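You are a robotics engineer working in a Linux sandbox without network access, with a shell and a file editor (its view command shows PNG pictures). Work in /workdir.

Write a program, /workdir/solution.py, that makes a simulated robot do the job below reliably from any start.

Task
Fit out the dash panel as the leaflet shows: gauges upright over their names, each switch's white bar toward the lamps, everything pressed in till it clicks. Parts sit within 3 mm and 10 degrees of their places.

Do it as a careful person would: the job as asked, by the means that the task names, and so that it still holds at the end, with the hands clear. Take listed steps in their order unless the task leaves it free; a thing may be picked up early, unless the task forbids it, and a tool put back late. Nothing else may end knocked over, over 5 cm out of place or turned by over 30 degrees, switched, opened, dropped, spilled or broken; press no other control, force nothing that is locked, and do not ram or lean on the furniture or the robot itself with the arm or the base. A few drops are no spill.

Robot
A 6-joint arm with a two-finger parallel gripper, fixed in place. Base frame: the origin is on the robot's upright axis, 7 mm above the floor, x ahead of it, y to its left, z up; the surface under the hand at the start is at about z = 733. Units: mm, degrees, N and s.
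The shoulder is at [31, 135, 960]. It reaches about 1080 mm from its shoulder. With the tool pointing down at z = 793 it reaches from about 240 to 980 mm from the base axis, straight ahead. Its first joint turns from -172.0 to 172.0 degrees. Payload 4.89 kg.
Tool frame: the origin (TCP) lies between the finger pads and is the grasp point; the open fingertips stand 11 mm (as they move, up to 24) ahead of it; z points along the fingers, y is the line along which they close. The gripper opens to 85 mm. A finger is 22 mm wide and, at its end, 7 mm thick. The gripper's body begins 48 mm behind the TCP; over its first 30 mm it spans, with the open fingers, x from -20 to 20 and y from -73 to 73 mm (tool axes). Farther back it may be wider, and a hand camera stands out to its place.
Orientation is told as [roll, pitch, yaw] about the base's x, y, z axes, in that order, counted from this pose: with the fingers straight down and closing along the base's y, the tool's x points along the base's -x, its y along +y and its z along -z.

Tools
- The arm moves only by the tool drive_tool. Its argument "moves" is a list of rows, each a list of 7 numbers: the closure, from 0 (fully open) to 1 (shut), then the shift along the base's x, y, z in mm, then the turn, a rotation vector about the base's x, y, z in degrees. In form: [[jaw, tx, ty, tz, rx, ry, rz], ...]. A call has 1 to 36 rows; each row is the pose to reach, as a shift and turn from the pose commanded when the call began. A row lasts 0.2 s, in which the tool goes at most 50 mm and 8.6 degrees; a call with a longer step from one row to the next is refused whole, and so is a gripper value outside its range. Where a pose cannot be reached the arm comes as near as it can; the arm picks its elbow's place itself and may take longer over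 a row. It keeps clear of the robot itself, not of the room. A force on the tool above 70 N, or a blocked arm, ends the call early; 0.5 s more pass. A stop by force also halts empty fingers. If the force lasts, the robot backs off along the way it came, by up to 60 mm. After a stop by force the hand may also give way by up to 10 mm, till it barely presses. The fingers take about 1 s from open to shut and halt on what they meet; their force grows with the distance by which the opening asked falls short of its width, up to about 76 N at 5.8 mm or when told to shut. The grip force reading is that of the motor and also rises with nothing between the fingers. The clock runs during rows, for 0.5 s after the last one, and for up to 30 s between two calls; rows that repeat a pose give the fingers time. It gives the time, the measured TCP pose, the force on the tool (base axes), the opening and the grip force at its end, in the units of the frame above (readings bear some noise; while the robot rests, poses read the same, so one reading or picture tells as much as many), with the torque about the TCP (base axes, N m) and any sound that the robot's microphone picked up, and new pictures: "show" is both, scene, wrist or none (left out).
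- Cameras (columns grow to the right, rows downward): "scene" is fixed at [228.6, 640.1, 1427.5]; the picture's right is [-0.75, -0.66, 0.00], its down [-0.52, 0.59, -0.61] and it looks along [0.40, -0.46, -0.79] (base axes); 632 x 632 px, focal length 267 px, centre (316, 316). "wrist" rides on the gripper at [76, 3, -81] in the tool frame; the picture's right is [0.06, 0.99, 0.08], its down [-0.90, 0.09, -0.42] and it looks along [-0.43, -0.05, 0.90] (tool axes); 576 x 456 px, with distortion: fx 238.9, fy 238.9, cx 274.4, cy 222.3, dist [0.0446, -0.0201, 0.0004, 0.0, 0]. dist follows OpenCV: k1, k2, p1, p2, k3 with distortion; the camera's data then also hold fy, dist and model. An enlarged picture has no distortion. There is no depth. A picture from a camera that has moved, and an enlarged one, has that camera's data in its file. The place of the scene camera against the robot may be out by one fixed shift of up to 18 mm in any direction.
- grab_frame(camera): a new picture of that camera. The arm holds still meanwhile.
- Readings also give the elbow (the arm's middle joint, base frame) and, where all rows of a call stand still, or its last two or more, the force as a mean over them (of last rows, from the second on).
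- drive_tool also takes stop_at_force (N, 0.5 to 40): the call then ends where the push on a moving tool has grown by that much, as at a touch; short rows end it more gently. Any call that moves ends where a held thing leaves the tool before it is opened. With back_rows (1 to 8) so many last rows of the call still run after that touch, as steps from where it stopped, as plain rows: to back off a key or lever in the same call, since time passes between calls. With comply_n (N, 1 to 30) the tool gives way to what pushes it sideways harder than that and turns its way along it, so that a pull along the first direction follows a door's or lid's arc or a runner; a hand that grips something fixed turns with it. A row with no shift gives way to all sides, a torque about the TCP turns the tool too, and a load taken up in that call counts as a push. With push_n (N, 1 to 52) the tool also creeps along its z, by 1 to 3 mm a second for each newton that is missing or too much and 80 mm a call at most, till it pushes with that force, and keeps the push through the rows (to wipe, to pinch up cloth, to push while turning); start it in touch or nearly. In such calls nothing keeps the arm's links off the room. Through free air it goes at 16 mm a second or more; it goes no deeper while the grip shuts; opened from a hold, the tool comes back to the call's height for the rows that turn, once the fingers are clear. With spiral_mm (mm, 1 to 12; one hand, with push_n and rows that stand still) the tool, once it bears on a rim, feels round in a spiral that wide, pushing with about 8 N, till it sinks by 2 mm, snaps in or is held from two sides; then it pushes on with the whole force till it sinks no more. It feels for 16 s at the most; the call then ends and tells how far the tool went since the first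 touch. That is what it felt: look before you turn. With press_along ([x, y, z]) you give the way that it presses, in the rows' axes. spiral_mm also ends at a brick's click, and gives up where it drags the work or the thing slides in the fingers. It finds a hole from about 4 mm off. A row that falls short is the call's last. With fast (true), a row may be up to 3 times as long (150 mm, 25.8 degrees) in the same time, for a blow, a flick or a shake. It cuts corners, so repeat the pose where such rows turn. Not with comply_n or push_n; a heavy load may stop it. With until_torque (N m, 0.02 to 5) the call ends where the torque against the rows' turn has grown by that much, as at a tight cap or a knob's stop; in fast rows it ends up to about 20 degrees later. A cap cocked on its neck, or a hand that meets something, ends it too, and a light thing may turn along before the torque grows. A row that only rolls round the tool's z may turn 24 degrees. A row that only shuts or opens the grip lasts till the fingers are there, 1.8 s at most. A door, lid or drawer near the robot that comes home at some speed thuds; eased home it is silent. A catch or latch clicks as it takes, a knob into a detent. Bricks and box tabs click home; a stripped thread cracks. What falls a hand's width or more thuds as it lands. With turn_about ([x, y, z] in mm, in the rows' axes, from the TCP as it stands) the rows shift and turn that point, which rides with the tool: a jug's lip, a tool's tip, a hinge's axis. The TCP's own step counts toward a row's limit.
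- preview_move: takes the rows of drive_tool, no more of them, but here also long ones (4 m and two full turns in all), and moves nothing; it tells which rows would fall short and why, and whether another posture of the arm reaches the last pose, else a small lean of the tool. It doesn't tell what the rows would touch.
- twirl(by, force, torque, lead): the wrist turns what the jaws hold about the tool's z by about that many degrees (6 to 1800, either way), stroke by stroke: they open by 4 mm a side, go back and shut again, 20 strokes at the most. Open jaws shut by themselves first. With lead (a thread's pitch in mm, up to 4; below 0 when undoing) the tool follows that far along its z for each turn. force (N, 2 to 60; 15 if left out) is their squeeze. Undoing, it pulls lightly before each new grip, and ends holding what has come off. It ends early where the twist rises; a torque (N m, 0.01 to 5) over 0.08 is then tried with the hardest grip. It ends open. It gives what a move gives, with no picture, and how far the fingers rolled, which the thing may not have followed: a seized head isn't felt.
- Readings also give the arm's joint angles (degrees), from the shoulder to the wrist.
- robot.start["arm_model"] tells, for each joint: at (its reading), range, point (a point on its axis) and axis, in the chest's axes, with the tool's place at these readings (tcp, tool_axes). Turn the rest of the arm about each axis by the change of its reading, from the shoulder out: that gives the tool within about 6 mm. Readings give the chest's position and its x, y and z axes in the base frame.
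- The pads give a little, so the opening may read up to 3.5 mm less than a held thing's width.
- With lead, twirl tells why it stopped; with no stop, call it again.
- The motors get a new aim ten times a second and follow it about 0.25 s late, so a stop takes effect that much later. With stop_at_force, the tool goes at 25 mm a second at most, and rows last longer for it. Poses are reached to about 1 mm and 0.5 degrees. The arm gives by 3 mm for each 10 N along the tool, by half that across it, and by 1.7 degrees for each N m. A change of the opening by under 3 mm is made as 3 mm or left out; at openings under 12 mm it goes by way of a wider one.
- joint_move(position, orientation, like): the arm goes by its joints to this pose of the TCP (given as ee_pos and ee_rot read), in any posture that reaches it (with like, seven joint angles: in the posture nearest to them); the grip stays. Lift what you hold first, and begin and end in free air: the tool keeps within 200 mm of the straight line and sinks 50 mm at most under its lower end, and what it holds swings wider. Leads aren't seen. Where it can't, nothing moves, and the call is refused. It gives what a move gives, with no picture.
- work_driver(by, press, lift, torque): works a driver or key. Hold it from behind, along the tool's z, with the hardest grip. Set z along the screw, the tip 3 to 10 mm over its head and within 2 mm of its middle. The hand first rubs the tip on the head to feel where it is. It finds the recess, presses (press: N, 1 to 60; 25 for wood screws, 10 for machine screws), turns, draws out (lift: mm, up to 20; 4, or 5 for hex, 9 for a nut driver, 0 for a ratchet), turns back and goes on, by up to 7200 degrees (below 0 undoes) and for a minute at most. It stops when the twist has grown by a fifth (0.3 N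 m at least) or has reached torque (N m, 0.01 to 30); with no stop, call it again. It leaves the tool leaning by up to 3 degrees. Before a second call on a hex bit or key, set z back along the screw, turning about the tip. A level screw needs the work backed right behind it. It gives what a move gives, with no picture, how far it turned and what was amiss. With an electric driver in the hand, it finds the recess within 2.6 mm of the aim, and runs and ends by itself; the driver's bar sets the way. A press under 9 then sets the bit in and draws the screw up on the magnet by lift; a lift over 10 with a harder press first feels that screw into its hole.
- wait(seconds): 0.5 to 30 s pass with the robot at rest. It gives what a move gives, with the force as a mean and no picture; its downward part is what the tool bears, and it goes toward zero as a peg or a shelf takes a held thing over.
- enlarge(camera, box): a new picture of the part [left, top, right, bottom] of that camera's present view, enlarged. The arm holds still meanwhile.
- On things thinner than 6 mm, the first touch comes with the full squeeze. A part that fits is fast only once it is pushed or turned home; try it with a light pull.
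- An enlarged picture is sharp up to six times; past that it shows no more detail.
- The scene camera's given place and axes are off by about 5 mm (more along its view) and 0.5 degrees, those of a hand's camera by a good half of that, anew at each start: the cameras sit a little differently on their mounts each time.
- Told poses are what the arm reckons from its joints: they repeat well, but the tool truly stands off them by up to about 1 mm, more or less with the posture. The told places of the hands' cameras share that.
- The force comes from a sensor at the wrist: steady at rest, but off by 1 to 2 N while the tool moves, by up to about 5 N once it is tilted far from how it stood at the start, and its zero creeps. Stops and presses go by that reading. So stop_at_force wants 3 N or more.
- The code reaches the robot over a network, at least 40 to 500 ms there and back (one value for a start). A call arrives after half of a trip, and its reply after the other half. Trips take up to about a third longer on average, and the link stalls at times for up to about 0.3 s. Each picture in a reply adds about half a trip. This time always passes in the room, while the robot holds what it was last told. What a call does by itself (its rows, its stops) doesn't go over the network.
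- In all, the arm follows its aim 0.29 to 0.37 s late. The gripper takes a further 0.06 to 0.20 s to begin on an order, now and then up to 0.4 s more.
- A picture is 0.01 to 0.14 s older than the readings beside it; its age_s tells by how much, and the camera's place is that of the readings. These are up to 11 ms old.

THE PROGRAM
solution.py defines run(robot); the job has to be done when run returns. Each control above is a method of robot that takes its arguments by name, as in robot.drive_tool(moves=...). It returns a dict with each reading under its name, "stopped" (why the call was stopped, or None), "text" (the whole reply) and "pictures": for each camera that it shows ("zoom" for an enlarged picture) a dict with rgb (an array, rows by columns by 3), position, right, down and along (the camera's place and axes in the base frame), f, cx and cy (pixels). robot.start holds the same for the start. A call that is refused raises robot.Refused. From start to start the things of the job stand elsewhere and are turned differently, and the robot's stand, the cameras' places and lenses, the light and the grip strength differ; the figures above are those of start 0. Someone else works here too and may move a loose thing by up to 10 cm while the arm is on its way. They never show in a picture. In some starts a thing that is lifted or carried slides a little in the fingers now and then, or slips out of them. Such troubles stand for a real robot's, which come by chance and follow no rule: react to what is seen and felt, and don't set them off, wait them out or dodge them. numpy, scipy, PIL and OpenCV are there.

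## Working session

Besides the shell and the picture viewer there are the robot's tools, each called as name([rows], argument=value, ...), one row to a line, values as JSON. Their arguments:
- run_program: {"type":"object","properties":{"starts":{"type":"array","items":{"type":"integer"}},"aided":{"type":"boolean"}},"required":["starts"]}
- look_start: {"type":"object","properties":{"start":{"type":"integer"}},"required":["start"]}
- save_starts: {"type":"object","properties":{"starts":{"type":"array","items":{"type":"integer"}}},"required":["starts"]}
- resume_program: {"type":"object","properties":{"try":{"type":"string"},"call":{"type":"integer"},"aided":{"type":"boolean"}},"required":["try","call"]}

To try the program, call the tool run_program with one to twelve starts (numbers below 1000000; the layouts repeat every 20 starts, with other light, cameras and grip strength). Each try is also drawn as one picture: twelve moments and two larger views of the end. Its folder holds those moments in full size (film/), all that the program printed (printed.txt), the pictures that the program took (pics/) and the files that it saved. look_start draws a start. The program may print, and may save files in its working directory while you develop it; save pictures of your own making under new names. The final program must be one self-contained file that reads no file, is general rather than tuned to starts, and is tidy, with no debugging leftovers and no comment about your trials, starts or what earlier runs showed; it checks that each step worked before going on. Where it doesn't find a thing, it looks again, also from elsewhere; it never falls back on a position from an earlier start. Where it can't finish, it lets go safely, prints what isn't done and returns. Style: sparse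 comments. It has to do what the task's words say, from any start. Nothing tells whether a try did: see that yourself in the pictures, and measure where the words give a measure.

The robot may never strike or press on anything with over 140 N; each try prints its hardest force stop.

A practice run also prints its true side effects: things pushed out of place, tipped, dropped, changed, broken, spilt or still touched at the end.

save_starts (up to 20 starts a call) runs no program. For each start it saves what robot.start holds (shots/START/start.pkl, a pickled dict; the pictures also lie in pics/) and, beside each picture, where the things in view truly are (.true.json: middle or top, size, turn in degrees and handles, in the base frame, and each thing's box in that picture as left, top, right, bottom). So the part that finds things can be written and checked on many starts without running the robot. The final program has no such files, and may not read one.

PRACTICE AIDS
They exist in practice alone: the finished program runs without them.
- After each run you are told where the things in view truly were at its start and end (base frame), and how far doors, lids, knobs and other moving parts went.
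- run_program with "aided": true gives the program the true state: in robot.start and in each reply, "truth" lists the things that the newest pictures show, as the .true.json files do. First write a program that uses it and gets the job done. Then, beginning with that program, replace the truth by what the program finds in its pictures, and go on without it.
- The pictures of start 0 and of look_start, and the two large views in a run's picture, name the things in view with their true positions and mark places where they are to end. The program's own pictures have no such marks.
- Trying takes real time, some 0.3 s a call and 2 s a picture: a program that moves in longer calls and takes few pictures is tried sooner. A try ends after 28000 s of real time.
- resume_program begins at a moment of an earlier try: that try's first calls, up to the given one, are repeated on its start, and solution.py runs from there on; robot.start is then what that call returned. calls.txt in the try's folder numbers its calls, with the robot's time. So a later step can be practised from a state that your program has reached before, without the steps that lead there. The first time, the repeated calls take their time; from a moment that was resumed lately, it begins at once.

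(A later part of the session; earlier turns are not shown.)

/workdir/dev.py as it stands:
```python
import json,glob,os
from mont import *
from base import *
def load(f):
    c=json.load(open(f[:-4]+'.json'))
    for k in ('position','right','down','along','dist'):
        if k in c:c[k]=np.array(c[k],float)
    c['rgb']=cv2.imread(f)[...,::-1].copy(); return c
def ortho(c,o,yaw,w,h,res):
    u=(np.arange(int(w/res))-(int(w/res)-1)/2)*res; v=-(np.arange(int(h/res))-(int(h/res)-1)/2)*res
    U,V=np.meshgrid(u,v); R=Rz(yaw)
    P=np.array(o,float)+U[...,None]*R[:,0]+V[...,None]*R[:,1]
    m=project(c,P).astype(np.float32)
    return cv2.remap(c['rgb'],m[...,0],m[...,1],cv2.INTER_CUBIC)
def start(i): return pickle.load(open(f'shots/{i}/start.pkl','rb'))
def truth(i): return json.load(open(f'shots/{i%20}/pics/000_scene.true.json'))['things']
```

```bash
cd /workdir && cat src/n_bench.py
```

```text
# ---------------------------------------------------------------- what is where on the bench

SPOTTED, CONFIRMED = 0.24, 0.33


class Trouble(Exception):
    pass


class Bench:
    """Finds the panel, the leaflet and the parts, and moves the hand among them."""

    def __init__(self, arm):
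        self.arm = arm
        self.mount = np.zeros(6)
        self.panel = self.leaflet = None
        self.seats, self.filled, self.loose, self.fixtures = [], set(), [], []
        self.ground, self.doubted = [], []

    @property
    def face(self):
        return self.panel.origin[2]

    @property
    def table(self):
        return self.face - PANEL_HEIGHT * self.panel.scale

    @property
    def rack_floor(self):
        return self.table + (RACK_HEIGHT - LAMP_BURIED) * self.panel.scale

    def over_panel(self, points):
        return (np.abs(self.panel.to_local(points)[..., :2]) < np.array(PANEL_SIZE) / 2).all(-1)

    def by_panel(self, x, y, z, turn=0, lean=0):
        return Pose(self.panel.origin + rot_z(self.panel.yaw) @ [x, y, z], self.panel.yaw + 90 + turn, lean)

    def blocks(self, but=None):
        return ([block for block in self.fixtures if block is not but]
                + [Block.round(part) for part in [*self.loose, *self.filled] if part is not but])

    def wanted(self, kind):
        return sum(seat.kind is kind and seat not in self.filled for seat in self.seats)

    def known(self, kind):
        return [part for part in self.loose if part.kind is kind]

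    def taken(self, part):
        """Whether another part is known to be just where this one seems to be."""
        others = [*self.filled, *(p for p in self.loose if p.kind is not part.kind and p.score > 0.4)]
        return any(flat_dist(part.middle, p.head) < 0.45 * p.kind.width and part.bottom < p.head[2] for p in others)

    def close_up(self, point, span):
        return View(self.arm.close_up(point, span), self.mount)

    def past_leaflet(self, start, goal):
        """A way from start to goal that swerves round the leaflet as far as it has to."""
        def room(poses):
            return min(min(clearance(p.hull(FULL_GAP), [self.leaflet]), p.spare_reach() + 17, 20) for p in poses)

        routes, needed = [], room([start, goal]) - 2
        for backs in sorted(itertools.product((0, 40, 90, 160), repeat=2), key=sum):
            via = [p.shifted(-back * direction(self.panel.yaw + 90)) for p, back in zip((start, goal), backs) if back]
            routes.append((room(path_through([start, *via, goal], 40)), [start, *via, goal]))
            if routes[-1][0] >= needed:
                break
        return max(routes, key=lambda route: route[0])[1]

    def travel(self, goal, **options):
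        """Goes up, across and down to the goal."""
        ends = [p.raised(max(0, self.face + 95 - p.tcp[2])) for p in (self.arm.pose, goal)]
        return self.arm.move(*self.past_leaflet(*ends), goal, **options)

    def low_route(self, held, goal):
        """A way close over what stands between the hand and the goal, so that a part has not far to fall."""
        stops = [self.arm.pose, goal]
        (x, y, _), (_, goal_y, _) = self.panel.to_local([stop.tcp for stop in stops])
        if self.over_panel(goal.tcp) and abs(x) > 0.63 * PANEL_SIZE[0]:
            # What falls over the panel's front edge may go off the table, so parts come in by its ends.
            door = self.panel.to_base([np.sign(x) * 0.68 * PANEL_SIZE[0], np.clip((y + goal_y) / 2, -25, 60), 0])
            line = path_through(stops, 20)
            stops.insert(1, replace(line[len(line) // 2], tcp=at_height(door, stops[0].tcp[2])))
        path = stops[:1] + [pose for leg in zip(stops, stops[1:]) for pose in path_through(self.past_leaflet(*leg), 18)]
        blocks, heights = self.blocks(but=self.leaflet) + [Block(UP * self.table, 0, 9000, 9000)], []
        for pose in path:
            points = np.vstack([pose.hull(self.arm.gap), in_room(pose, held).corners]) - UP * 9
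            rise = next(rise for rise in itertools.count(0, 3) if clearance(points + UP * rise, blocks) > 15)
            heights.append(pose.tcp[2] + rise)
        steps = np.abs(np.subtract.outer(*[np.arange(len(path))] * 2))
        heights = np.max(heights - 22 * np.maximum(steps - 0.5, 0), 1)
        heights = np.minimum(np.maximum.accumulate(heights), np.maximum.accumulate(heights[::-1])[::-1])
        return [replace(pose, tcp=at_height(pose.tcp, z)) for pose, z in zip(path, heights)] + [goal]

    def find_panel(self):
        for bearing in (0, -35, 35, -70, 70, 15, -15):
            self.arm.move(Pose(direction(bearing) * 690 + UP * 1150, bearing), gap=FULL_GAP)
            score, self.panel = spot_panel(View(self.arm.picture()))
            if score > 0.28 and self.measure_panel() and self.touch_panel():
                panel, size = self.panel, np.array(PANEL_SIZE) * self.panel.scale
                feet = Block(at_height(panel.origin, self.table + 12), panel.yaw, *size * [1.19, 1.04])
                spindles = [Block(panel.to_base([x, y, SPINDLE_HEIGHT]), 0, 6, 6, 3) for x, y in KNOB_SEATS]
                self.fixtures = [Block(panel.origin, panel.yaw, *size), feet, *spindles]
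                return
            self.arm.move(self.arm.pose.raised(1150 - self.arm.position[2]))
        raise Trouble("the panel was not found")

    def measure_panel(self):
        pictures = []
        for stand in ((0, 40, 140, 0), (-60, 0, 120, 90), (-90, 20, 60, 0), (90, 20, 60, 0), (60, 0, 120, -90)):
            self.arm.move(self.by_panel(*stand))
            pictures.append(self.arm.picture())
            if len(pictures) == 1:
                score, rough = spot_panel(View(pictures[0]))
                if score < 0.25 or flat_dist(rough.origin, self.panel.origin) > 60:
                    return False
                self.panel = fit_panel(pictures, rough, np.zeros(6), (4, 2), False)[0]
        self.panel, self.mount, agreeing = fit_panel(pictures, self.panel, np.zeros(6), (10, 8, 6, 4, 2, 1.5), True)
        return agreeing > 0.8

    def touch_panel(self):
        self.arm.move(self.by_panel(0, 0, 45), gap=0)
        if self.arm.shift(-UP * 35, step=1, stop_at_force=4):
            return False
        rise = self.arm.position[2] - tip_reach(0) - self.face
        self.panel.origin[2] += rise
        self.mount[2] -= rise
        self.arm.shift(UP * 50)
        return True

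    def read_leaflet(self):
        for stand in ((30, 50, 170, 0, 35), (110, 50, 200, 0, 25), (-50, 50, 200, 0, 25), (190, 30, 230, 0, 20)):
            self.arm.move(self.by_panel(*stand), gap=FULL_GAP)
            view = View(self.arm.picture(), self.mount)
            sheet = find_sheet(view, self.panel, self.table)
            order = sheet and read_plan(view, sheet)
            if order:
                slope = np.tan(SHEET_SLOPE)
                self.leaflet = Block(sheet.to_base([0, 0.23, 0.23 * slope]), sheet.yaw, sheet.scale + 10,
                                     0.46 * sheet.scale, slope=slope)
                self.fixtures.append(self.leaflet)
                self.seats = [Part(kind, self.panel.to_base([x, y, -kind.sunk]), rot_z(self.panel.yaw),
                                   self.panel.scale, kind.sunk) for kind, (x, y) in zip(order, SEATS)]
                return
        raise Trouble("the leaflet could not be read")

    def lookouts(self):
        places = ((310, 60), (310, -130), (-290, -130), (-290, 60), (0, -170), (0, 60), (450, -40), (-430, -40))
        return [self.by_panel(x, y, 180) for x, y in places]

    def survey(self):
        for pose in self.lookouts()[:4]:
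            self.travel(pose, gap=FULL_GAP)
            self.look_round()
        corners = self.panel.to_base(slab(*PANEL_SIZE, 0, 0))
        self.ground = np.vstack([corners] + [part.foot for part in self.loose if part.score > 0.35])[:, :2]
        lamps = [part.foot for part in self.loose if part.kind.name == "lamp"]
        if len(lamps) > 1:
            a, b = max(itertools.combinations(lamps, 2), key=lambda ends: flat_dist(*ends))
            length = flat_dist(a, b) + RACK_PITCH * (1.1 + 2 * max(len(LAMPS) - len(lamps), 0))
            top = at_height((a + b) / 2, self.table + RACK_HEIGHT * self.panel.scale)
            self.fixtures.append(Block(top, heading(b - a), length, RACK_WIDTH * self.panel.scale))

    def spot(self, view, kind, fallen):
        """Where a wide picture shows parts of this kind: standing on the table, or anyhow and anywhere."""
        height = view.position[2] - self.table
        grid = Frame(at_height(self.arm.position, self.table + 30), 0).grid(1.7 * height, 1.7 * height, 2.5)
        allowed = view.sees(grid) & (fallen | ~self.over_panel(view.cast(grid, self.face)))
        paints = {kind.colour, kind.fallen.colour if fallen else kind.colour}
        screens = [self.leaflet] + [Block.round(seat) for seat in self.filled]
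        found = []
        for paint in paints:
            peaks = (p for p in paint_peaks(view, grid, allowed, paint)
                     if not any(screen.hides(p, view.position) for screen in screens))
            for point in itertools.islice(peaks, 14 if fallen else 8):
                level = self.rack_floor if kind.name == "lamp" and not fallen else self.table
                if self.over_panel(view.cast(point, self.face + 10)):
                    level = self.face
                part = max(match_poses(view, kind, self.panel.scale, point, level, fallen), key=lambda p: p.score)
                # A plain round outline matches more things than one with prints.
                found.append(replace(part, score=part.score * (0.62 if kind.round and not part.tilt else 1)))
        return found

    def look_round(self, sought=None):
        """Renews the list of loose parts from a wide picture. Gives the likely places of the kind sought."""
        view = View(self.arm.picture(), self.mount)
        seen = apart([part for kind in KINDS if self.wanted(kind)
                      for part in self.spot(view, kind, False) if part.score > SPOTTED])
        unseen = apart(self.loose, seen)
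        self.loose = seen + unseen
        for part in unseen:
            spare = len(self.known(part.kind)) > self.wanted(part.kind)
            near = flat_dist(part.foot, self.arm.position) < 170
            if view.sees(part.corners).all() and (spare or (near and part.kind is sought)):
                self.loose.remove(part)
        likely = [part for part in seen if part.kind is sought]
        if len(self.known(sought)) < self.wanted(sought):
            fallen = [part for part in self.spot(view, sought, True) if part.score > 0.14 and not self.taken(part)]
            likely += apart(fallen, likely)[:3]
        return likely

    def viewpoints(self, point):
        """Poses, well apart from each other, from which the camera has a free view of the point."""
        yaw, poses = heading(point), []
        for (back, lean), side in itertools.product(((70, 0), (130, 20), (10, 0), (200, 25)), (50, -50, 130, -130)):
            eye = at_height(point + rot_z(yaw) @ [-back, side, 0], max(point[2] + 190, self.face + 180))
            pose = Pose(eye, yaw, lean)
            pose = pose.shifted(-pose.turn @ CAMERA)
            if (pose.reachable(0) and clearance(pose.hull(FULL_GAP), self.fixtures) > 20
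                    and not any(block.hides(point, eye) for block in self.fixtures if block.distances(point) > 0)
                    and all(flat_dist(pose.tcp, other.tcp) > 70 for other in poses)):
                poses.append(pose)
        return poses

    def inspect(self, guess):
        """The part as close-ups from two sides show it, or None if they do not bear the guess out."""
        doubts = sum(p.kind is guess.kind and flat_dist(p.middle, guess.middle) < 15 for p in self.doubted)
        poses, views = self.viewpoints(guess.head), []
        if len(poses) < 2 or doubts > 2:
            return None
        for pose in (poses * 3)[doubts:doubts + 2]:
            if np.linalg.norm(pose.tcp - self.arm.position) > 15:
                self.travel(pose, gap=FULL_GAP)
            views.append(self.close_up(guess.middle, 1.8 * guess.size + 30))
        levels = [(self.table, 0), (self.table + RACK_HEIGHT * guess.scale, 0), (self.face, 0)]
        if self.over_panel(guess.middle):
            levels = [(self.face, 0), (self.face - guess.kind.sunk * guess.scale + 0.6, guess.kind.sunk)]
        elif guess.kind.name == "lamp":
            levels.append((self.rack_floor, LAMP_BURIED))
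        part = identify(views, guess, levels)
        self.loose = [other for other in self.loose if other is not guess]
        if part.score < CONFIRMED or self.taken(part):
            self.doubted.append(guess)
            return None
        self.loose = [part] + apart(self.loose, [part])
        return part

    def find(self, kind):
        """Loose parts of this kind: first where they were last seen, then all over the bench."""
        leads = sorted(self.known(kind), key=lambda p: (p.score > 0, -clearance(p.corners, self.blocks(p))))
        stands = [(pose, lead.middle) for lead in leads for pose in self.viewpoints(lead.head)[:1]]
        for pose, near in stands + [(pose, pose.tcp) for pose in self.lookouts()]:
            self.travel(pose, gap=FULL_GAP)
            for guess in sorted(self.look_round(kind), key=lambda p: flat_dist(p.middle, near) - 200 * p.score):
                part = self.inspect(guess)
                if part:
                    yield part


def apart(parts, others=()):
    """The parts, best first, without those that overlap a better one or one of the others."""
    kept = []
    for part in sorted(parts, key=lambda p: -p.score):
        if all(flat_dist(part.middle, p.middle) > 0.42 * (part.kind.width + p.kind.width) for p in [*others, *kept]):
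            kept.append(part)
    return kept
```

```bash
cd /workdir && cat src/o_job.py
```

```text
# ---------------------------------------------------------------- the job

class Job:
    def __init__(self, robot):
        self.arm = Arm(robot)
        self.bench = Bench(self.arm)
        self.held, self.held_width = None, 0.0
        self.clicked = set()
        self.bad_grips = []

    def do(self):
        bench = self.bench
        bench.find_panel()
        bench.read_leaflet()
        bench.survey()
        for seats in (bench.seats[:len(GAUGE_SEATS + LAMP_SEATS)], bench.seats):
            for _ in range(3):
                for seat in seats:
                    self.fit(seat)
                self.press_loosened()
                self.check(seats)
                if bench.filled.issuperset(seats):
                    break

    def fit(self, seat):
        for _ in range(8):
            if seat in self.bench.filled:
                return
            for part in self.bench.find(seat.kind):
                if self.handle(part, seat):
                    break
            else:
                return

    def handle(self, part, seat):
        """Brings the part a step nearer to its seat; false if there is no way to grip it."""
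        if is_in(part, seat):
            self.bench.loose.remove(part)
            self.bench.filled.add(seat)
            if seat not in self.clicked:
                self.press_top(seat)
            return True
        shunned = [grip.yaw for grip in self.bad_grips if flat_dist(grip.tcp, part.head) < 30]
        for target in [seat] * (part.tilt < UPRIGHT) + [None]:
            grip, _ = choose_grip(part, target, self.bench.blocks(part), shunned)
            if grip:
                if self.pick(part, grip) and target:
                    self.insert(seat)
                if self.held:
                    self.set_down()
                return True
        return False

    def pick(self, part, grip):
        arm, bench = self.arm, self.bench
        width = width_across(part, grip.yaw)
        if not bench.travel(grip.raised(45), gap=min(width + 35, FULL_GAP)):
            self.bad_grips.append(grip)
            return False
        view = bench.close_up(part.head, part.size + 50)
        turns = 0 if part.kind.round and part.tilt < UPRIGHT else 3
        seen = fit_part([view], part, (2, 1, 0.7), [3, 3, 0, 0, 0, turns])
        if edge_support(view, seen) < 0.35:
            return False
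        grip = Pose(seen.to_base(part.to_local(grip.tcp)), grip.yaw + heading(seen.axes @ part.axes[0]), grip.lean)
        arm.move(grip.raised(max(22, part.corners[:, 2].max() - grip.tcp[2] + 30)), gap=width + OPEN_BY)
        if arm.move(grip, step=5, stop_at_force=8):
            arm.settle(grip)
            arm.set_gap(0)
            if (width - 4.5 if part.tilt < UPRIGHT else width / 2) < arm.gap < width + 3:
                self.held, self.held_width = in_hand(arm.pose, seen), arm.gap
                bench.loose.remove(part)
                arm.shift(UP * (part.buried + 15), step=10)
                return self.holding()
            arm.set_gap(width + OPEN_BY)
        self.bad_grips.append(grip)
        arm.shift(UP * 50, step=15)
        return False

    def holding(self):
        """Whether the part is still in the hand. If not, it is to be sought under the hand."""
        if self.arm.gap < self.held_width / 3:
            self.drop_from_hand()
            self.arm.shift(UP * 30, step=15, rest=8)
        return self.held is not None

    def drop_from_hand(self):
        part, self.held = in_room(self.arm.pose, self.held), None
        level = self.bench.face if self.bench.over_panel(part.middle) else self.bench.table
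        self.bench.loose.append(replace(part.resting_on(min(level, part.bottom)), score=0))

    def let_go(self):
        self.arm.set_gap(self.held_width + RELEASE_BY)
        self.arm.shift(UP * 40, step=15)

    def carry(self, goal):
        """Carries the part to the pose and sees how it sits in the fingers there."""
        arrived = self.arm.move(*self.bench.low_route(self.held, goal), step=30)
        if not self.holding() or not arrived:
            return False
        pose = self.arm.pose
        part = in_room(pose, self.held)
        self.held = in_hand(pose, follow_slide(self.bench.close_up(part.middle, part.size + 40), part, pose.yaw))
        return True

    def insert(self, seat):
        """Puts the held part into its seat. It stays in the hand if it does not go in."""
        arm = self.arm
        run_in = (SPINDLE_HEIGHT + KNOB.sunk if seat.kind is KNOB else seat.kind.sunk) * seat.scale
        if not self.carry(seat_pose(self.held, seat).raised(run_in + 10)):
            return
        goal, clicks = seat_pose(self.held, seat), arm.clicks
        arm.settle(goal.raised(run_in + 6))
        arm.shift(UP * (goal.tcp[2] - 3 - arm.position[2]), step=3, stop_at_force=6)
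        if self.holding() and arm.position[2] - goal.tcp[2] > 0.55 * run_in:
            arm.drive(np.zeros((30, 6)), push_n=15, spiral_mm=5, press_along=[0, 0, -1])
        if not self.held or not self.holding():
            return
        if arm.position[2] - goal.tcp[2] > 0.55 * run_in:
            arm.shift(UP * (run_in + 5), step=10)
            self.holding()
            return
        pushed = self.push(clicks, 28, goal.tcp[2] - 1)
        # Some of the push stays on while the fingers open, so that they do not draw the part out again.
        arm.shift(UP * max(pushed - 5, 0))
        self.let_go()
        self.held = None
        self.bench.filled.add(seat)
        self.clicked.add(seat)
        if arm.clicks <= clicks:
            self.clicked.remove(seat)
            self.press_top(seat)

    def push(self, clicks, force, lowest):
        """Pushes down in steps till the count of clicks is passed. Gives how far it was told to go."""
        arm, pushed = self.arm, 0.0
        while arm.clicks <= clicks and arm.force[2] < force and arm.position[2] > lowest and pushed < 45:
            step = float(np.clip((force + 2 - arm.force[2]) / 3, 1.5, 6))
            if not arm.shift(-UP * step, step=3, rest=2):
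                return 0.0
            pushed += step
        return pushed

    def press_top(self, seat, tries=3):
        """Presses on the part with shut fingers till it clicks."""
        arm, clicks = self.arm, self.arm.clicks
        # The edge of the fingertips bears on a sloping rocker, and has to do so over the switch's middle.
        offsets = (-11, -8, -14) if seat.kind.name == "switch" else (0, 8, -8)
        for offset in offsets[:tries]:
            top = seat.to_base(UP * seat.kind.height) + seat.axes[:, 1] * offset
            pose = Pose(top + UP * tip_reach(0), seat.yaw + 90)
            if flat_dist(arm.position, top) > 40:
                self.bench.travel(pose.raised(30), gap=0)
            arm.move(pose.raised(25), gap=0)
            arm.set_gap(0)
            arm.shift(-UP * 32, step=3, stop_at_force=6)
            proud = arm.position[2] - pose.tcp[2]
            pushed = self.push(clicks, 56 if proud < 4 or seat.kind is KNOB else 25, pose.tcp[2] - 5)
            arm.shift(UP * (pushed + 25), step=10)
            if arm.clicks > clicks:
                self.clicked.add(seat)
                return

    def press_loosened(self):
        """Presses the fitted parts again if one was heard to pop out."""
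        for seat in reversed(self.bench.seats):
            if self.arm.clicks < len(self.clicked) and seat in self.bench.filled:
                self.press_top(seat, tries=1)

    def set_down(self):
        """Puts the held part on a free piece of the table, as near to upright as the wrist allows."""
        arm, first_lean = self.arm, self.arm.pose.lean
        for _ in range(2):
            goal = self.free_place(resting_leans(self.held, first_lean))
            if not self.carry(goal.raised(25)):
                if self.held:
                    raise Trouble("the arm was stopped while carrying a part")
                return
            if min(abs(lean - goal.lean) for lean, _ in resting_leans(self.held, first_lean)) < 4:
                break
        arm.shift(-UP * 35, step=2, stop_at_force=4)
        if self.holding():
            self.drop_from_hand()
            arm.set_gap(self.held_width + OPEN_BY)
            arm.shift(UP * 50, step=15)

    def free_place(self, leans):
        """The hand's pose for putting the held part down so that it can well be taken up again."""
        bench, blocks = self.bench, self.bench.blocks()
        spots = Frame(at_height(bench.panel.origin, bench.table), bench.panel.yaw).grid(960, 520, 30).reshape(-1, 3)
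        edges = ConvexHull(bench.ground).equations
        inland = -(spots[:, :2] @ edges[:, :2].T + edges[:, 2]).max(1)
        free = np.min([block.distances(spots) for block in blocks], 0)
        merit = (np.minimum(free, 80) + 3 * np.minimum(inland, 10) - np.abs(np.hypot(*spots[:, :2].T) - 680) / 8
                 - np.linalg.norm(spots - self.arm.position, axis=1) / 20
                 + np.minimum(bench.panel.to_local(spots)[:, 1] + PANEL_SIZE[1] / 2, 0))
        best, best_merit = None, -np.inf
        for (lean, turns), yaw in itertools.product(leans, range(0, 360, 20)):
            options = []
            for index in np.argsort(-merit)[:12]:
                pose = Pose(spots[index], yaw, lean)
                part = in_room(pose, self.held)
                pose = pose.shifted(part.moved(spots[index] - part.middle).resting_on(bench.table).foot - part.foot)
                hull = pose.hull(self.held_width + OPEN_BY)
                room = min(clearance(hull, blocks), 30)
                if pose.reachable(140) and hull[:, 2].min() > bench.table - 1 and room > 3:
                    options.append((room + merit[index] / 5 - abs(pose.twist()) / 20 - 40 * turns, pose))
            worth, pose = max(options, key=lambda option: option[0], default=(-np.inf, None))
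            if turns and worth > best_merit:
                worth += 3 * (choose_grip(in_room(pose, self.held), None, blocks)[1] - 10)
            if worth > best_merit:
                best, best_merit = pose, worth
        if best is None:
            raise Trouble("there is no free place to put a part down")
        return best

    def check(self, seats):
        """Looks at the fitted parts; those that do not sit right count as loose again."""
        bench = self.bench
        doubtful = [seat for seat in seats if seat in bench.filled]
        for stand in ((0, -20, 110), (-90, -50, 110), (90, 10, 110)):
            if doubtful:
                bench.travel(bench.by_panel(*stand), gap=FULL_GAP)
            views = []
            for seat in list(doubtful):
                if not any(view.sees(seat.halo(view)).all() for view in views):
                    views.append(bench.close_up(seat.head + 35 * seat.axes[:, 0], 130))
                view = max(views, key=lambda v: v.sees(seat.halo(v)).sum())
                part = fit_part([view], seat, (2, 1.2, 0.8), [2, 2, 0, 0, 0, 10 * (not seat.kind.round)])
                if is_in(part, seat) and judge(view, part) > 0.25:
                    doubtful.remove(seat)
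        for seat in doubtful:
            bench.filled.remove(seat)
            bench.loose.append(replace(seat, score=0))

    def withdraw(self):
        """Lets go of what is held, once it rests on something, and takes the hand clear."""
        if self.held:
            self.arm.shift(-UP * 175, step=5, stop_at_force=4)
            self.let_go()
        if self.bench.leaflet:
            self.bench.travel(self.bench.by_panel(0, -80, 200))
        self.arm.set_gap(FULL_GAP)

    def faults(self):
        for number, seat in enumerate(self.bench.seats, 1):
            if seat not in self.bench.filled:
                yield f"the {seat.kind} for place {number} is not fitted"
            elif seat not in self.clicked:
                yield f"the {seat.kind} in place {number} was not heard to click"
        if self.arm.clicks < len(self.clicked & self.bench.filled):
            yield "a part was heard to pop out again"


def is_in(part, seat):
    return (flat_dist(part.foot, seat.foot) < 2.5 and abs(part.foot[2] - seat.foot[2]) < 4 and part.tilt < UPRIGHT
            and (seat.kind.round or abs(wrap(part.yaw - seat.yaw)) < 8))


def run(robot):
    job, faults = Job(robot), []
    for stage in (job.do, job.withdraw):
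        try:
            stage()
        except (Trouble, robot.Refused) as trouble:
            faults.append(str(trouble))
    faults += job.faults()
    print("Not done: " + "; ".join(faults) + "." if faults else "The panel is fitted out and every part clicked.")
```

```bash
cd /workdir && cat hook.py rec.py drop.py p.py edit.py; cat t7.py; cat s3.sh sm.sh s2.sh; ls runs; nproc
```

```text
import time as _time, traceback as _tb
_run=run
_COL={'fuel':'yellow','oil':'green','water':'blue','volts':'red'}
def _fmt(x,R):
    if isinstance(x,Part):
        s=f'<{x.kind} {x.middle.round(1)} y{x.yaw:.0f} t{x.tilt:.0f} s{x.score:.2f}'
        T=[t for t in R.truth or [] if t['name'].split()[-1]==x.kind.name and _COL.get(t['name'].split()[0],t['name'].split()[0])==x.kind.colour]
        if T:
            t=min(T,key=lambda t:np.linalg.norm(t['centre']-x.middle)); s+=f" | err {(x.middle-t['centre']).round(1)} y{t['yaw']:.0f} t{t['tilt']}"
        return s+'>'
    if isinstance(x,Pose): return f'Pose({x.tcp.round(1)} y{x.yaw:.0f} l{x.lean:.0f})'
    if isinstance(x,(list,tuple)): return '['+', '.join(_fmt(v,R) for v in x if isinstance(v,(Part,Pose,float,bool)))+']'
    if isinstance(x,float): return f'{x:.2f}'
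    return str(x) if isinstance(x,(Kind,bool,int,np.bool_,type(None))) else ''
def _hook(R):
    depth=[0]
    def wrapf(owner,name,enter=False,top=False):
        f=owner[name] if isinstance(owner,dict) else getattr(owner,name)
        def g(*a,**k):
            if enter: R.log('>',name,*[_fmt(x,R).split(' | ')[0] for x in a]); R.tag=name+' '+' '.join(str(getattr(x,'kind',x)) for x in a if isinstance(x,(Part,Kind)))
            leaf=isinstance(owner,dict); depth[0]+=leaf
            try: r=f(*a,**k)
            finally: depth[0]-=leaf
            if not enter and not(top and depth[0]): R.log('=',name,*[_fmt(x,R) for x in a if not isinstance(x,list)],'->',_fmt(r,R))
            if name=='survey':
                b=a[0]; pickle.dump((b.panel.origin,b.panel.yaw,b.panel.scale,b.mount),open('cal.pkl','wb')); R.log('CAL',b.panel,b.mount,len(b.loose),[str(s.kind)[0] for s in b.seats],_fmt(b.loose,R))
            return r
        if isinstance(owner,dict): owner[name]=g
        else: setattr(owner,name,g)
    G=_run.__globals__
    for n in ('identify','choose_grip','follow_slide'): wrapf(G,n)
    for n in ('judge','edge_support'): wrapf(G,n,top=True)
    for n in ('look_round','inspect'): wrapf(Bench,n)
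    wrapf(Bench,'survey',True); wrapf(Bench,'find',True); wrapf(Bench,'read_leaflet',True)
    for n in ('pick','insert','press_top','set_down','check','withdraw'): wrapf(Job,n,True)
    wrapf(Job,'free_place'); wrapf(Job,'pick')
    fit=Bench.find
    def find(b,kind):
        def enc(p): return (str(p.kind),p.foot,p.axes,p.scale,p.buried,p.score)
        j=R.job
        R.states[R.n]=dict(panel=vars(b.panel),mount=b.mount,fixtures=[vars(f) for f in b.fixtures],seats=[enc(s) for s in b.seats],filled=[s in b.filled for s in b.seats],clicked=[s in j.clicked for s in b.seats],loose=[enc(p) for p in b.loose],ground=b.ground,clicks=b.arm.clicks,jaw=b.arm.jaw)
        pickle.dump(R.states,open('states.pkl','wb')); R.log('STATE',R.n)
        return fit(b,kind)
    Bench.find=find
    init=Job.__init__
    def ji(j,r): init(j,r); R.job=j
    Job.__init__=ji; R.states={}
def _restore(j,s):
    KN={str(k):k for k in KINDS}; b=j.bench
    dec=lambda e:Part(KN[e[0]],*e[1:])
    b.panel=Frame(**s['panel']); b.mount=s['mount']; b.fixtures=[Block(**f) for f in s['fixtures']]; b.leaflet=[f for f in b.fixtures if f.slope][0]
    b.seats=[dec(e) for e in s['seats']]; b.filled={x for x,f in zip(b.seats,s['filled']) if f}; j.clicked={x for x,f in zip(b.seats,s['clicked']) if f}
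    b.loose=[dec(e) for e in s['loose']]; b.ground=s['ground']; j.arm.clicks=s['clicks']; j.arm.jaw=s['jaw']; j.arm.picture()
def run(robot):
    R=Rec(robot); _hook(R); t=_time.process_time(); _run(R); R.log('CPU',_time.process_time()-t)
import pickle
np.set_printoptions(precision=2,suppress=True,linewidth=160)
STD=('time','ee_pos','ee_rot','wrist_force','torque','finger_gap','grasp_force','joint','elbow','chest','mean force','stops so far')
class Rec:
    """Practice wrapper: logs replies and picture data to files."""
    def __init__(s,robot):
        s.r=robot; s.start=robot.start; s.Refused=robot.Refused; s.meta=[]; s.last=robot.start; s.tag=''; s.n=0; s.truth=robot.start.get('truth'); s.f=open('log.txt','w')
    def log(s,*a): print(*a,file=s.f,flush=True)
    def __getattr__(s,name):
        def call(**kw):
            import inspect
            who=[f.function for f in inspect.stack(0)[1:6]]
            who='<'.join(w for w in who if w not in('drive','run','<module>','g','_run_code','do','fit'))
            r=getattr(s.r,name)(**kw); s.n+=1
            if 'ee_pos' in r:
                s.last=r
                s.log('  #',s.n,r['time'],who,r['ee_pos'],r['ee_rot'],'F',r.get('mean force',r['wrist_force']),'g',r['finger_gap'],r['grasp_force'],*['!!'+l for l in r['text'].split('\n') if not l.startswith(STD)])
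            for c,p in (r.get('pictures') or {}).items():
                s.truth=r.get('truth')
                L=s.last; hand=(np.array(L['ee_pos']),Rotation.from_euler('xyz',L['ee_rot'],degrees=True).as_matrix()@TOOL_DOWN,L['finger_gap'])
                s.log('  # pic',len(s.meta),who)
                s.meta.append(dict({k:v for k,v in p.items() if k!='rgb'},hand=hand,tag=s.tag,who=who,truth=s.truth,n=s.n,cam=c))
                pickle.dump(s.meta,open('meta.pkl','wb'))
            return r
        return call


_hook0=_hook
def _hook(R):
    _hook0(R)
    rng=np.random.default_rng(int(abs(R.start['ee_pos'][0])*1000+R.start['pictures']['scene']['rgb'].sum())%100000+SEED)
    carry=Job.carry; done=set(); ins=Job.insert
    def insert(j,seat):
        if seat not in done and rng.random()<PDROP.get(seat.kind.name,0):
            done.add(seat)
            run_in = (SPINDLE_HEIGHT + KNOB.sunk if seat.kind is KNOB else seat.kind.sunk) * seat.scale
            path=path_through([j.arm.pose]+j.bench.low_route(j.held,seat_pose(j.held, seat).raised(run_in + 10)),30)
            k=min(32,int(rng.uniform(*WHERE)*len(path)))
            a=j.arm; here,turn=a.position,a.turn
            rows=[[1.0 if i<k-2 else 1-(a.gap+8)/85,*map(float,np.r_[p.tcp - here, Rotation.from_matrix(p.turn @ turn.T).as_rotvec(degrees=True)])] for i,p in enumerate(path[:k+1])]
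            a.reply=a.listen(R.drive_tool(moves=rows+rows[-1:]*3)); a.drive(np.zeros((6,6)),0,show='scene')
            R.log('= DROP',k,len(path),j.bench.panel.to_local(a.position).round(),_fmt(in_room(a.pose,j.held),R))
            j.holding(); return
        done.add(seat)
        ins(j,seat)
    Job.insert=insert
SEED=0;PDROP=dict(gauge=1,lamp=1,switch=0.6,knob=1);WHERE=(0.2,0.75)
def sub(f,*pairs):
    s=open(f).read()
    for a,b in zip(pairs[::2],pairs[1::2]):
        assert a in s,a
        s=s.replace(a,b)
    open(f,'w').write(s)
from t5 import *
ims=[]
for run,cases in (('016_start11',((17,'yellow gauge'),(19,'yellow gauge'),(287,'yellow gauge'),(294,'green gauge'),(680,'green gauge'),(846,'yellow gauge'),(162,'yellow gauge'))),('016_start12',((45,'yellow gauge'),(26,'yellow gauge')))):
  M,panel,mount=metas(run); table=panel.origin[2]-66*panel.scale
  for i,kn in cases:
    m=M[i]; V=[mview(x,mount) for x in M[i:i+2]]; k=KN[kn]
    t=[t for t in m['truth']+M[i+1]['truth'] if kind_of(t) is k][0]; c=np.array(t['centre'])
    g=Part(k,c,np.eye(3),panel.scale); g=g.moved(c-g.middle); t0=time.time()
    r=identify(V,g,[(table,0),(table+20,0),(panel.origin[2],0)])
    print(i,f'{time.time()-t0:.0f}s s{r.score:.2f} t{r.tilt:.0f}',t['tilt'],(r.middle-c).round())
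    ims.append(np.vstack([overlay(v,[r],c,100,210) for v in V]))
cv2.imwrite('v/a.png',np.hstack(ims)[...,::-1])
#!/bin/bash
./s2.sh $1 '^= (inspect|DROP|choose_grip|free_place|pick)|^> (check|find|set_down)|CPU|!!.*(left|pop|70 N|block)' 110 | awk '/set_down/{s=1;next} /free_place/{s=0} !s' | grep -v "^P True" | sed -E 's/= free_place +\[\] -> Pose/  fp/; s/G \[Pose/  G/' | uniq -c | sed 's/^ *1 //'
#!/bin/bash
# sm.sh RUN [pattern]
grep -E "${2:-^[=>]|!!}" /workdir/runs/$1/log.txt | sed -E 's/ +/ /g; s/\[ /[/g; s/; the commanded.*//; s/the force on the tool changed by as much as was asked/touch/' | cut -c1-${3:-200}
#!/bin/bash
# compact log
./sm.sh $1 "${2:-^= (inspect|DROP|choose_grip|free_place|pick|look_round)|^> (find|set_down|press_top|check)|CPU|!!.*(left|pop|thud|70 N|block)}" 900 | sed -E 's/^= inspect.*-> /I /; s/^= choose_grip.*-> /G /; s/^= pick.*-> /P /; s/^= look_round [a-z ]*->/L/; s/^= edge_support (<[a-z ]*).*(err[^>]*)> ->/E \1 \2/; s/^= follow_slide <([a-z ]*) (\[[^]]*\] y[-0-9]* t[0-9]*).*-> <[a-z ]*/F \1 \2 -> /; s/^ # ([0-9]*)[^!]*!!/#\1 /; s/<[a-z]* [a-z]* \[/</g; s/([0-9]{3})\.[0-9]?/\1/g' | cut -c1-${3:-170}
003_start0
004_start0
006_start0
007_start1
007_start8
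008_start2
008_start3
008_start4
008_start5
008_start6
008_start7
009_start6
010_start6
011_start6
012_start0
013_start0
014_start0
015_start10
015_start9
016_start11
016_start12
017_start13
017_start14
018_start14
019_start14
2
```

```bash
cd /workdir && cat lib.py t5.py t6.py summ.py
```

```text
import glob as _g
for _f in sorted(_g.glob('/workdir/src/[a-z]_*.py')): exec(compile(open(_f).read(),_f,'exec'))
from dev import load,start,truth,mont
import glob,json,os,time,pickle
np.set_printoptions(precision=2,suppress=True,linewidth=160)
def loadrun(d,tag=None):
    if not os.path.isdir(d): d='runs/'+d
    M=pickle.load(open(d+'/meta.pkl','rb')); F=sorted(glob.glob(d+'/pics/*.png'),key=lambda f:(int(os.path.basename(f).split('_')[0]),f))[2:]
    assert len(M)==len(F),(len(M),len(F))
    out=[]
    for i,(m,f) in enumerate(zip(M,F)):
        m['i']=i; m['file']=f
        if tag is None or tag in m['tag']+' '+m['who']: m['rgb']=cv2.imread(f)[...,::-1].copy(); out.append(m)
    o,y,s,mount=pickle.load(open(d+'/cal.pkl','rb')) if os.path.exists(d+'/cal.pkl') else (np.zeros(3),0,1,np.zeros(6))
    return out,Frame(o,y,s),mount
COL={'fuel':'yellow','oil':'green','water':'blue','volts':'red'}
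KN={str(k):k for k in KINDS}
RUNS=['007_start1','007_start8']+[f'008_start{i}' for i in range(2,8)]
def tparts(T,panel):
    out=[]; S=panel.scale; table=panel.origin[2]-66*S
    for t in T or []:
        w=t['name'].split(); c=COL.get(w[0],w[0])
        k=KN.get(c+' '+w[-1])
        if k:
            z=t['foot_top_z'][0]
            for zz in (table,table+8*S):
                if abs(z-zz)<2.5: z=zz
            p=Part(k,at_height(t['centre'],z),rot_z(t['yaw']),S,12*(z==table+8*S)); p.t=t; out.append(p)
    return out
def overlay(v,parts,centre=None,span=None,size=450,gain=1.0):
    if centre is None: im=v.rgb.copy(); k=1; o=np.zeros(2)
    else:
        k=size/(span/v.pixel_size(centre)); o=size/2-v.project(centre)*k
        im=cv2.warpAffine(v.rgb,np.array([[k,0,o[0]],[0,k,o[1]]]),(size,size),flags=cv2.INTER_CUBIC)
    im=(im*float(gain)).clip(0,255).astype(np.uint8)
    for p in parts:
        P,_=p.outline(v)
        for q,s in zip(v.project(P)*k+o,v.sees(P)): cv2.circle(im,(int(round(q[0])),int(round(q[1]))),1 if centre is not None else 0,(0,255,255) if s else (255,0,255),-1)
    return im
def metas(d):
    d='runs/'+d
    M=pickle.load(open(d+'/meta.pkl','rb')); F=sorted(glob.glob(d+'/pics/*.png'),key=lambda f:(int(os.path.basename(f).split('_')[0]),f))[2:]
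    assert len(M)==len(F),(len(M),len(F))
    for i,(m,f) in enumerate(zip(M,F)): m['i']=i; m['file']=f
    o,y,s,mount=pickle.load(open(d+'/cal.pkl','rb'))
    return M,Frame(o,y,s),mount
def mview(m,mount): return View(dict(m,rgb=cv2.imread(m['file'])[...,::-1].copy()),mount)
from lib import *
import sys
def bench_for(m,panel,mount,run):
    S=pickle.load(open(f'runs/{run}/states.pkl','rb')); k=max([n for n in S if n<=m['n']] or [min(S)]); s=S[k]
    class A: position=m['hand'][0]
    b=Bench(A); dec=lambda e:Part(KN[e[0]],*e[1:])
    b.panel=panel; b.mount=mount; b.fixtures=[Block(**f) for f in s['fixtures']]; b.leaflet=[f for f in b.fixtures if f.slope][0]
    b.seats=[dec(e) for e in s['seats']]; b.filled={x for x,f in zip(b.seats,s['filled']) if f}; b.loose=[dec(e) for e in s['loose']]; b.ground=s['ground']
    return b
def kind_of(t):
    w=t['name'].split(); return KN.get(COL.get(w[0],w[0])+' '+w[-1])
if __name__=='__main__':
  for run in sys.argv[2:]:
    M,panel,mount=metas(run); seen={}
    for m in M:
        if m['cam']!='wrist': continue
        for t in m['truth'] or []:
            k=kind_of(t)
            if k and sys.argv[1] in str(k) and t['tilt']>20 and flat_dist(t['centre'],m['hand'][0])<200 and t['centre'][2]>700:
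                key=(t['name'],tuple(np.round(np.array(t['centre'])/25)))
                if seen.get(key,0)>=2: continue
                v=mview(m,mount); c=np.array(t['centre'])
                if not v.sees(c): continue
                seen[key]=seen.get(key,0)+1
                b=bench_for(m,panel,mount,run); t0=time.time(); r=apart(b.spot(v,k,True))
                print(m['i'],k,t['tilt'],panel.to_local(c).round(),f'{time.time()-t0:.0f}s',' '.join(('*' if flat_dist(p.middle,c)<k.width*.5 else '')+f'{p.score:.2f}/t{p.tilt:.0f}' for p in r[:6]))
from t5 import *
ims=[]
for run in sys.argv[2:]:
    M,panel,mount=metas(run); seen={}; table=panel.origin[2]-66*panel.scale
    i=0
    while i<len(M)-1:
        m,m2=M[i],M[i+1]; i+=1
        if not('inspect' in m['who'] and 'inspect' in m2['who']): continue
        i+=1
        if sys.argv[1] not in m['tag']: continue
        k=KN[m['tag'].split(' ',1)[1].strip()]
        V=[mview(x,mount) for x in (m,m2)]
        c=crossing(V,[v.meet_level(v.rays([np.array(v.rgb.shape[1::-1])/2]),table)[0] for v in V])
        key=(str(k),tuple(np.round(c[:2]/40)))
        if key in seen: continue
        seen[key]=1
        T=[t for t in (m['truth'] or []) if kind_of(t) and kind_of(t).name==k.name]
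        t=min(T,key=lambda t:flat_dist(t['centre'],c),default=None)
        g=Part(k,c,np.eye(3),panel.scale); g=g.moved(c-g.middle); t0=time.time()
        b=bench_for(m,panel,mount,run)
        r=identify(V,g,[(panel.origin[2],0)] if b.over_panel(c) else [(table,0),(table+20,0),(panel.origin[2],0)])
        print(m['i'],k,panel.to_local(c).round(),f'{time.time()-t0:.0f}s s{r.score:.2f} t{r.tilt:.0f}',(str(kind_of(t)),t['tilt'],(r.middle-t['centre']).round()) if t and flat_dist(t['centre'],c)<40 else '')
        im=overlay(V[0],[r],c,k.width*2.3,220); cv2.putText(im,f"{m['i']} {r.score:.2f}",(3,14),0,0.5,(255,255,0),1); ims.append(im)
ims=ims[:40]; ims+=[0*ims[0]]*(-len(ims)%8)
cv2.imwrite('v/a.png',np.vstack([np.hstack(ims[i:i+8]) for i in range(0,len(ims),8)])[...,::-1])
import sys,re,numpy as np
for d in sys.argv[1:]:
    print('==',d); part='';out=[]
    for l in open(d+'/log.txt'):
        l=re.sub(' +',' ',l.strip())
        if l.startswith('PART'): part=' '.join(l.split()[1:3]); room=float(l.split()[-1]); room<5 and print(l)
        elif l.startswith('inhand'):
            v=np.array([float(x) for x in re.findall(r'-?\d+\.?\d*',l)])
            if 'grip' in l: g=v
            elif np.abs(v-g)[:3].max()>1.6 or abs(v[4]-g[4])>2 or abs((v[3]-g[3]+180)%360-180)>2: print(' SLIDE',part,(v-g).round(1))
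        elif l.startswith(('RIM','TOP')): out.append(part[0]+part.split()[1][0]+':'+l[:3]+(l[-2:] if l[0]=='T' else ''))
        elif l.startswith(('MOVED','LOST','MISSED','NONE','GONE','leaflet')): print(' ',re.sub("'name.*?, |'",'',l)[:200])
        elif 'heard' in l and not re.search('heard: snap( !!|$)',l): print(' ',part,l[:5],re.findall('heard[^!]*',l))
    print(' ',*out)
```

```bash
cd /workdir && cat x1.py; cat runs/019_start14/printed.txt | head -60 | cut -c1-260; cat runs/018_start14/printed.txt | head -30 | cut -c1-260; grep -n "robot's body" runs/017_start14/log.txt | cut -c1-420 | head -12
```

```text
def run(robot):
    arm=Arm(robot)
    def show(): print([l for l in arm.reply['text'].split('\n') if l.startswith(('joint','elbow','ee_pos','stopped','out of'))])
    show(); print(arm.pose.spare_reach(),arm.pose.twist())
    arm.shift(UP*75); show(); print(arm.pose.spare_reach())
    arm.shift(np.array([-45,5,0])); show()
    arm.shift(np.array([-45,5,0])); show()
['ee_pos: [897.4, 429.4, 826.5]', 'joint angles: [31.1, 79.4, 0.0, 31.6, 140.8, 145.2, -124.8]', 'elbow: [414.0, 222.0, 1037.9]', "joints allow a turn about the tool's z of: [300.0, -50.0]"]
40.27491657219787 110.11216759123909
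['ee_pos: [897.6, 429.8, 901.2]', 'joint angles: [31.0, 73.3, 0.0, 32.9, 135.8, 144.9, -124.6]', 'elbow: [404.8, 216.1, 1082.3]', "joints allow a turn about the tool's z of: [300.0, -50.0]"]
42.8279256158728
['ee_pos: [852.8, 433.8, 901.6]', 'joint angles: [32.9, 66.4, 0.0, 46.8, 140.6, 145.7, -122.0]', 'elbow: [383.1, 216.9, 1130.0]', "joints allow a turn about the tool's z of: [0.0, 0.0]"]
['ee_pos: [848.4, 434.8, 901.4]', 'joint angles: [33.1, 65.9, 0.0, 47.7, 140.5, 145.8, -121.5]', 'elbow: [381.0, 218.0, 1133.9]', "out of reach, approached as far as the arm can: row 1 (row 1: the arm would meet the robot's body; short by 18.0 mm and 0.0 degre
{'stopped': None, 'text': 'every row is in reach', 'every row is in reach': '', 'truth': [{'name': 'fuel gauge', 'centre': [930.0, 487.0, 761.0], 'size': [54.0, 54.0, 38.0], 'yaw': -75.0, 'tilt': 0, 'foot_top_z': [742.0, 780.0]}, {'name': 'oil gauge', 'centre'
780 520 -60 . . . . . . . . . . . . . . . . . 
780 520 -45 . . . . . . . . . . . . . . . . . 
780 520 -30 . . . . . . . . . . . . . . . . . 
780 520 36 . . . . . . . . . . . . . . . . . 
780 650 -60 . . . . . . . . . . . . . . . . . 
780 650 -45 . . . . . . . . . . . . . . . . . 
780 650 -30 . . . . . . . . . . . . . . . . . 
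780 650 36 . . . . . . . . . . . . . . . . . 
780 780 -60 . . . . . . .*r*r*r*r*. . . . . . 
780 780 -45 . . . . . . . . .*.*. . . . . . . 
780 780 -30 . . . . . . . . . . . . . . . . . 
780 780 36 . . . . . . . . . . . . . . . . . 
780 900 -60 . . . . . r*r*r*r*r*r*r*r*. . . . 
780 900 -45 . . . . . r*r*r*r*r*r*r*.*. . . . 
780 900 -30 . . . . . . r*r*r*r*r*r*. . . . . 
780 900 36 r*r*r*. . . . . . . . . . . .*r*r*
900 520 -60 . . . . . . . . . . . . . . . . . 
900 520 -45 . . . . . . . . . . . . . . . . . 
900 520 -30 . . . . . . . . . . . . . . . . . 
900 520 36 . . . . . . . . . . . . . . . . . 
900 650 -60 . . . . . . . . . . . . . . . . . 
900 650 -45 . . . . . . . . . . . . . . . . . 
900 650 -30 . . . . . . . . . . . . . . . . . 
900 650 36 . . . . . . . . . . . . . . . . . 
900 780 -60 . . . . . . r*r*r*r*r*.*. . . . . 
900 780 -45 . . . . . . . .*r*r*.*. . . . . . 
900 780 -30 . . . . . . . . . . . . . . . . . 
900 780 36 . . . . . . . . . . . . . . . . . 
900 900 -60 . . . . . r*r*r*r*r*r*r*r*. . . . 
742:  # 464 1008.6 move<travel<find [814.4, 439.8, 901.5] [-0.8, 60.3, 139.9] F [0.5, 0.8, -1.2] g 85.1 0.4 !!stopped in row 6: the arm was blocked (arm near the robot's body); the commanded pose is now the measured one
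745:  # 466 1010.6 move<travel<inspect [805.5, 439.6, 898.9] [0.3, 60.3, 140.9] F [2.4, 0.1, -2.9] g 85.1 0.0 !!out of reach, approached as far as the arm can: row 2 (row 2: the arm would meet the robot's body; short by 29.0 mm and 0.0 degrees)
747:  # 468 1011.9 move<travel<inspect [804.5, 439.4, 899.3] [0.3, 60.3, 140.8] F [2.1, -0.3, -2.9] g 85.1 0.1 !!out of reach, approached as far as the arm can: row 2 (row 2: the arm would meet the robot's body; short by 39.0 mm and 0.0 degrees)
753:  # 470 1014.2 move<travel<pick [803.4, 439.8, 899.0] [-0.7, 60.2, 140.0] F [2.0, -0.5, -3.5] g 54.9 0.1 !!out of reach, approached as far as the arm can: row 2 (row 2: the arm would meet the robot's body; short by 29.0 mm and 0.0 degrees)
```

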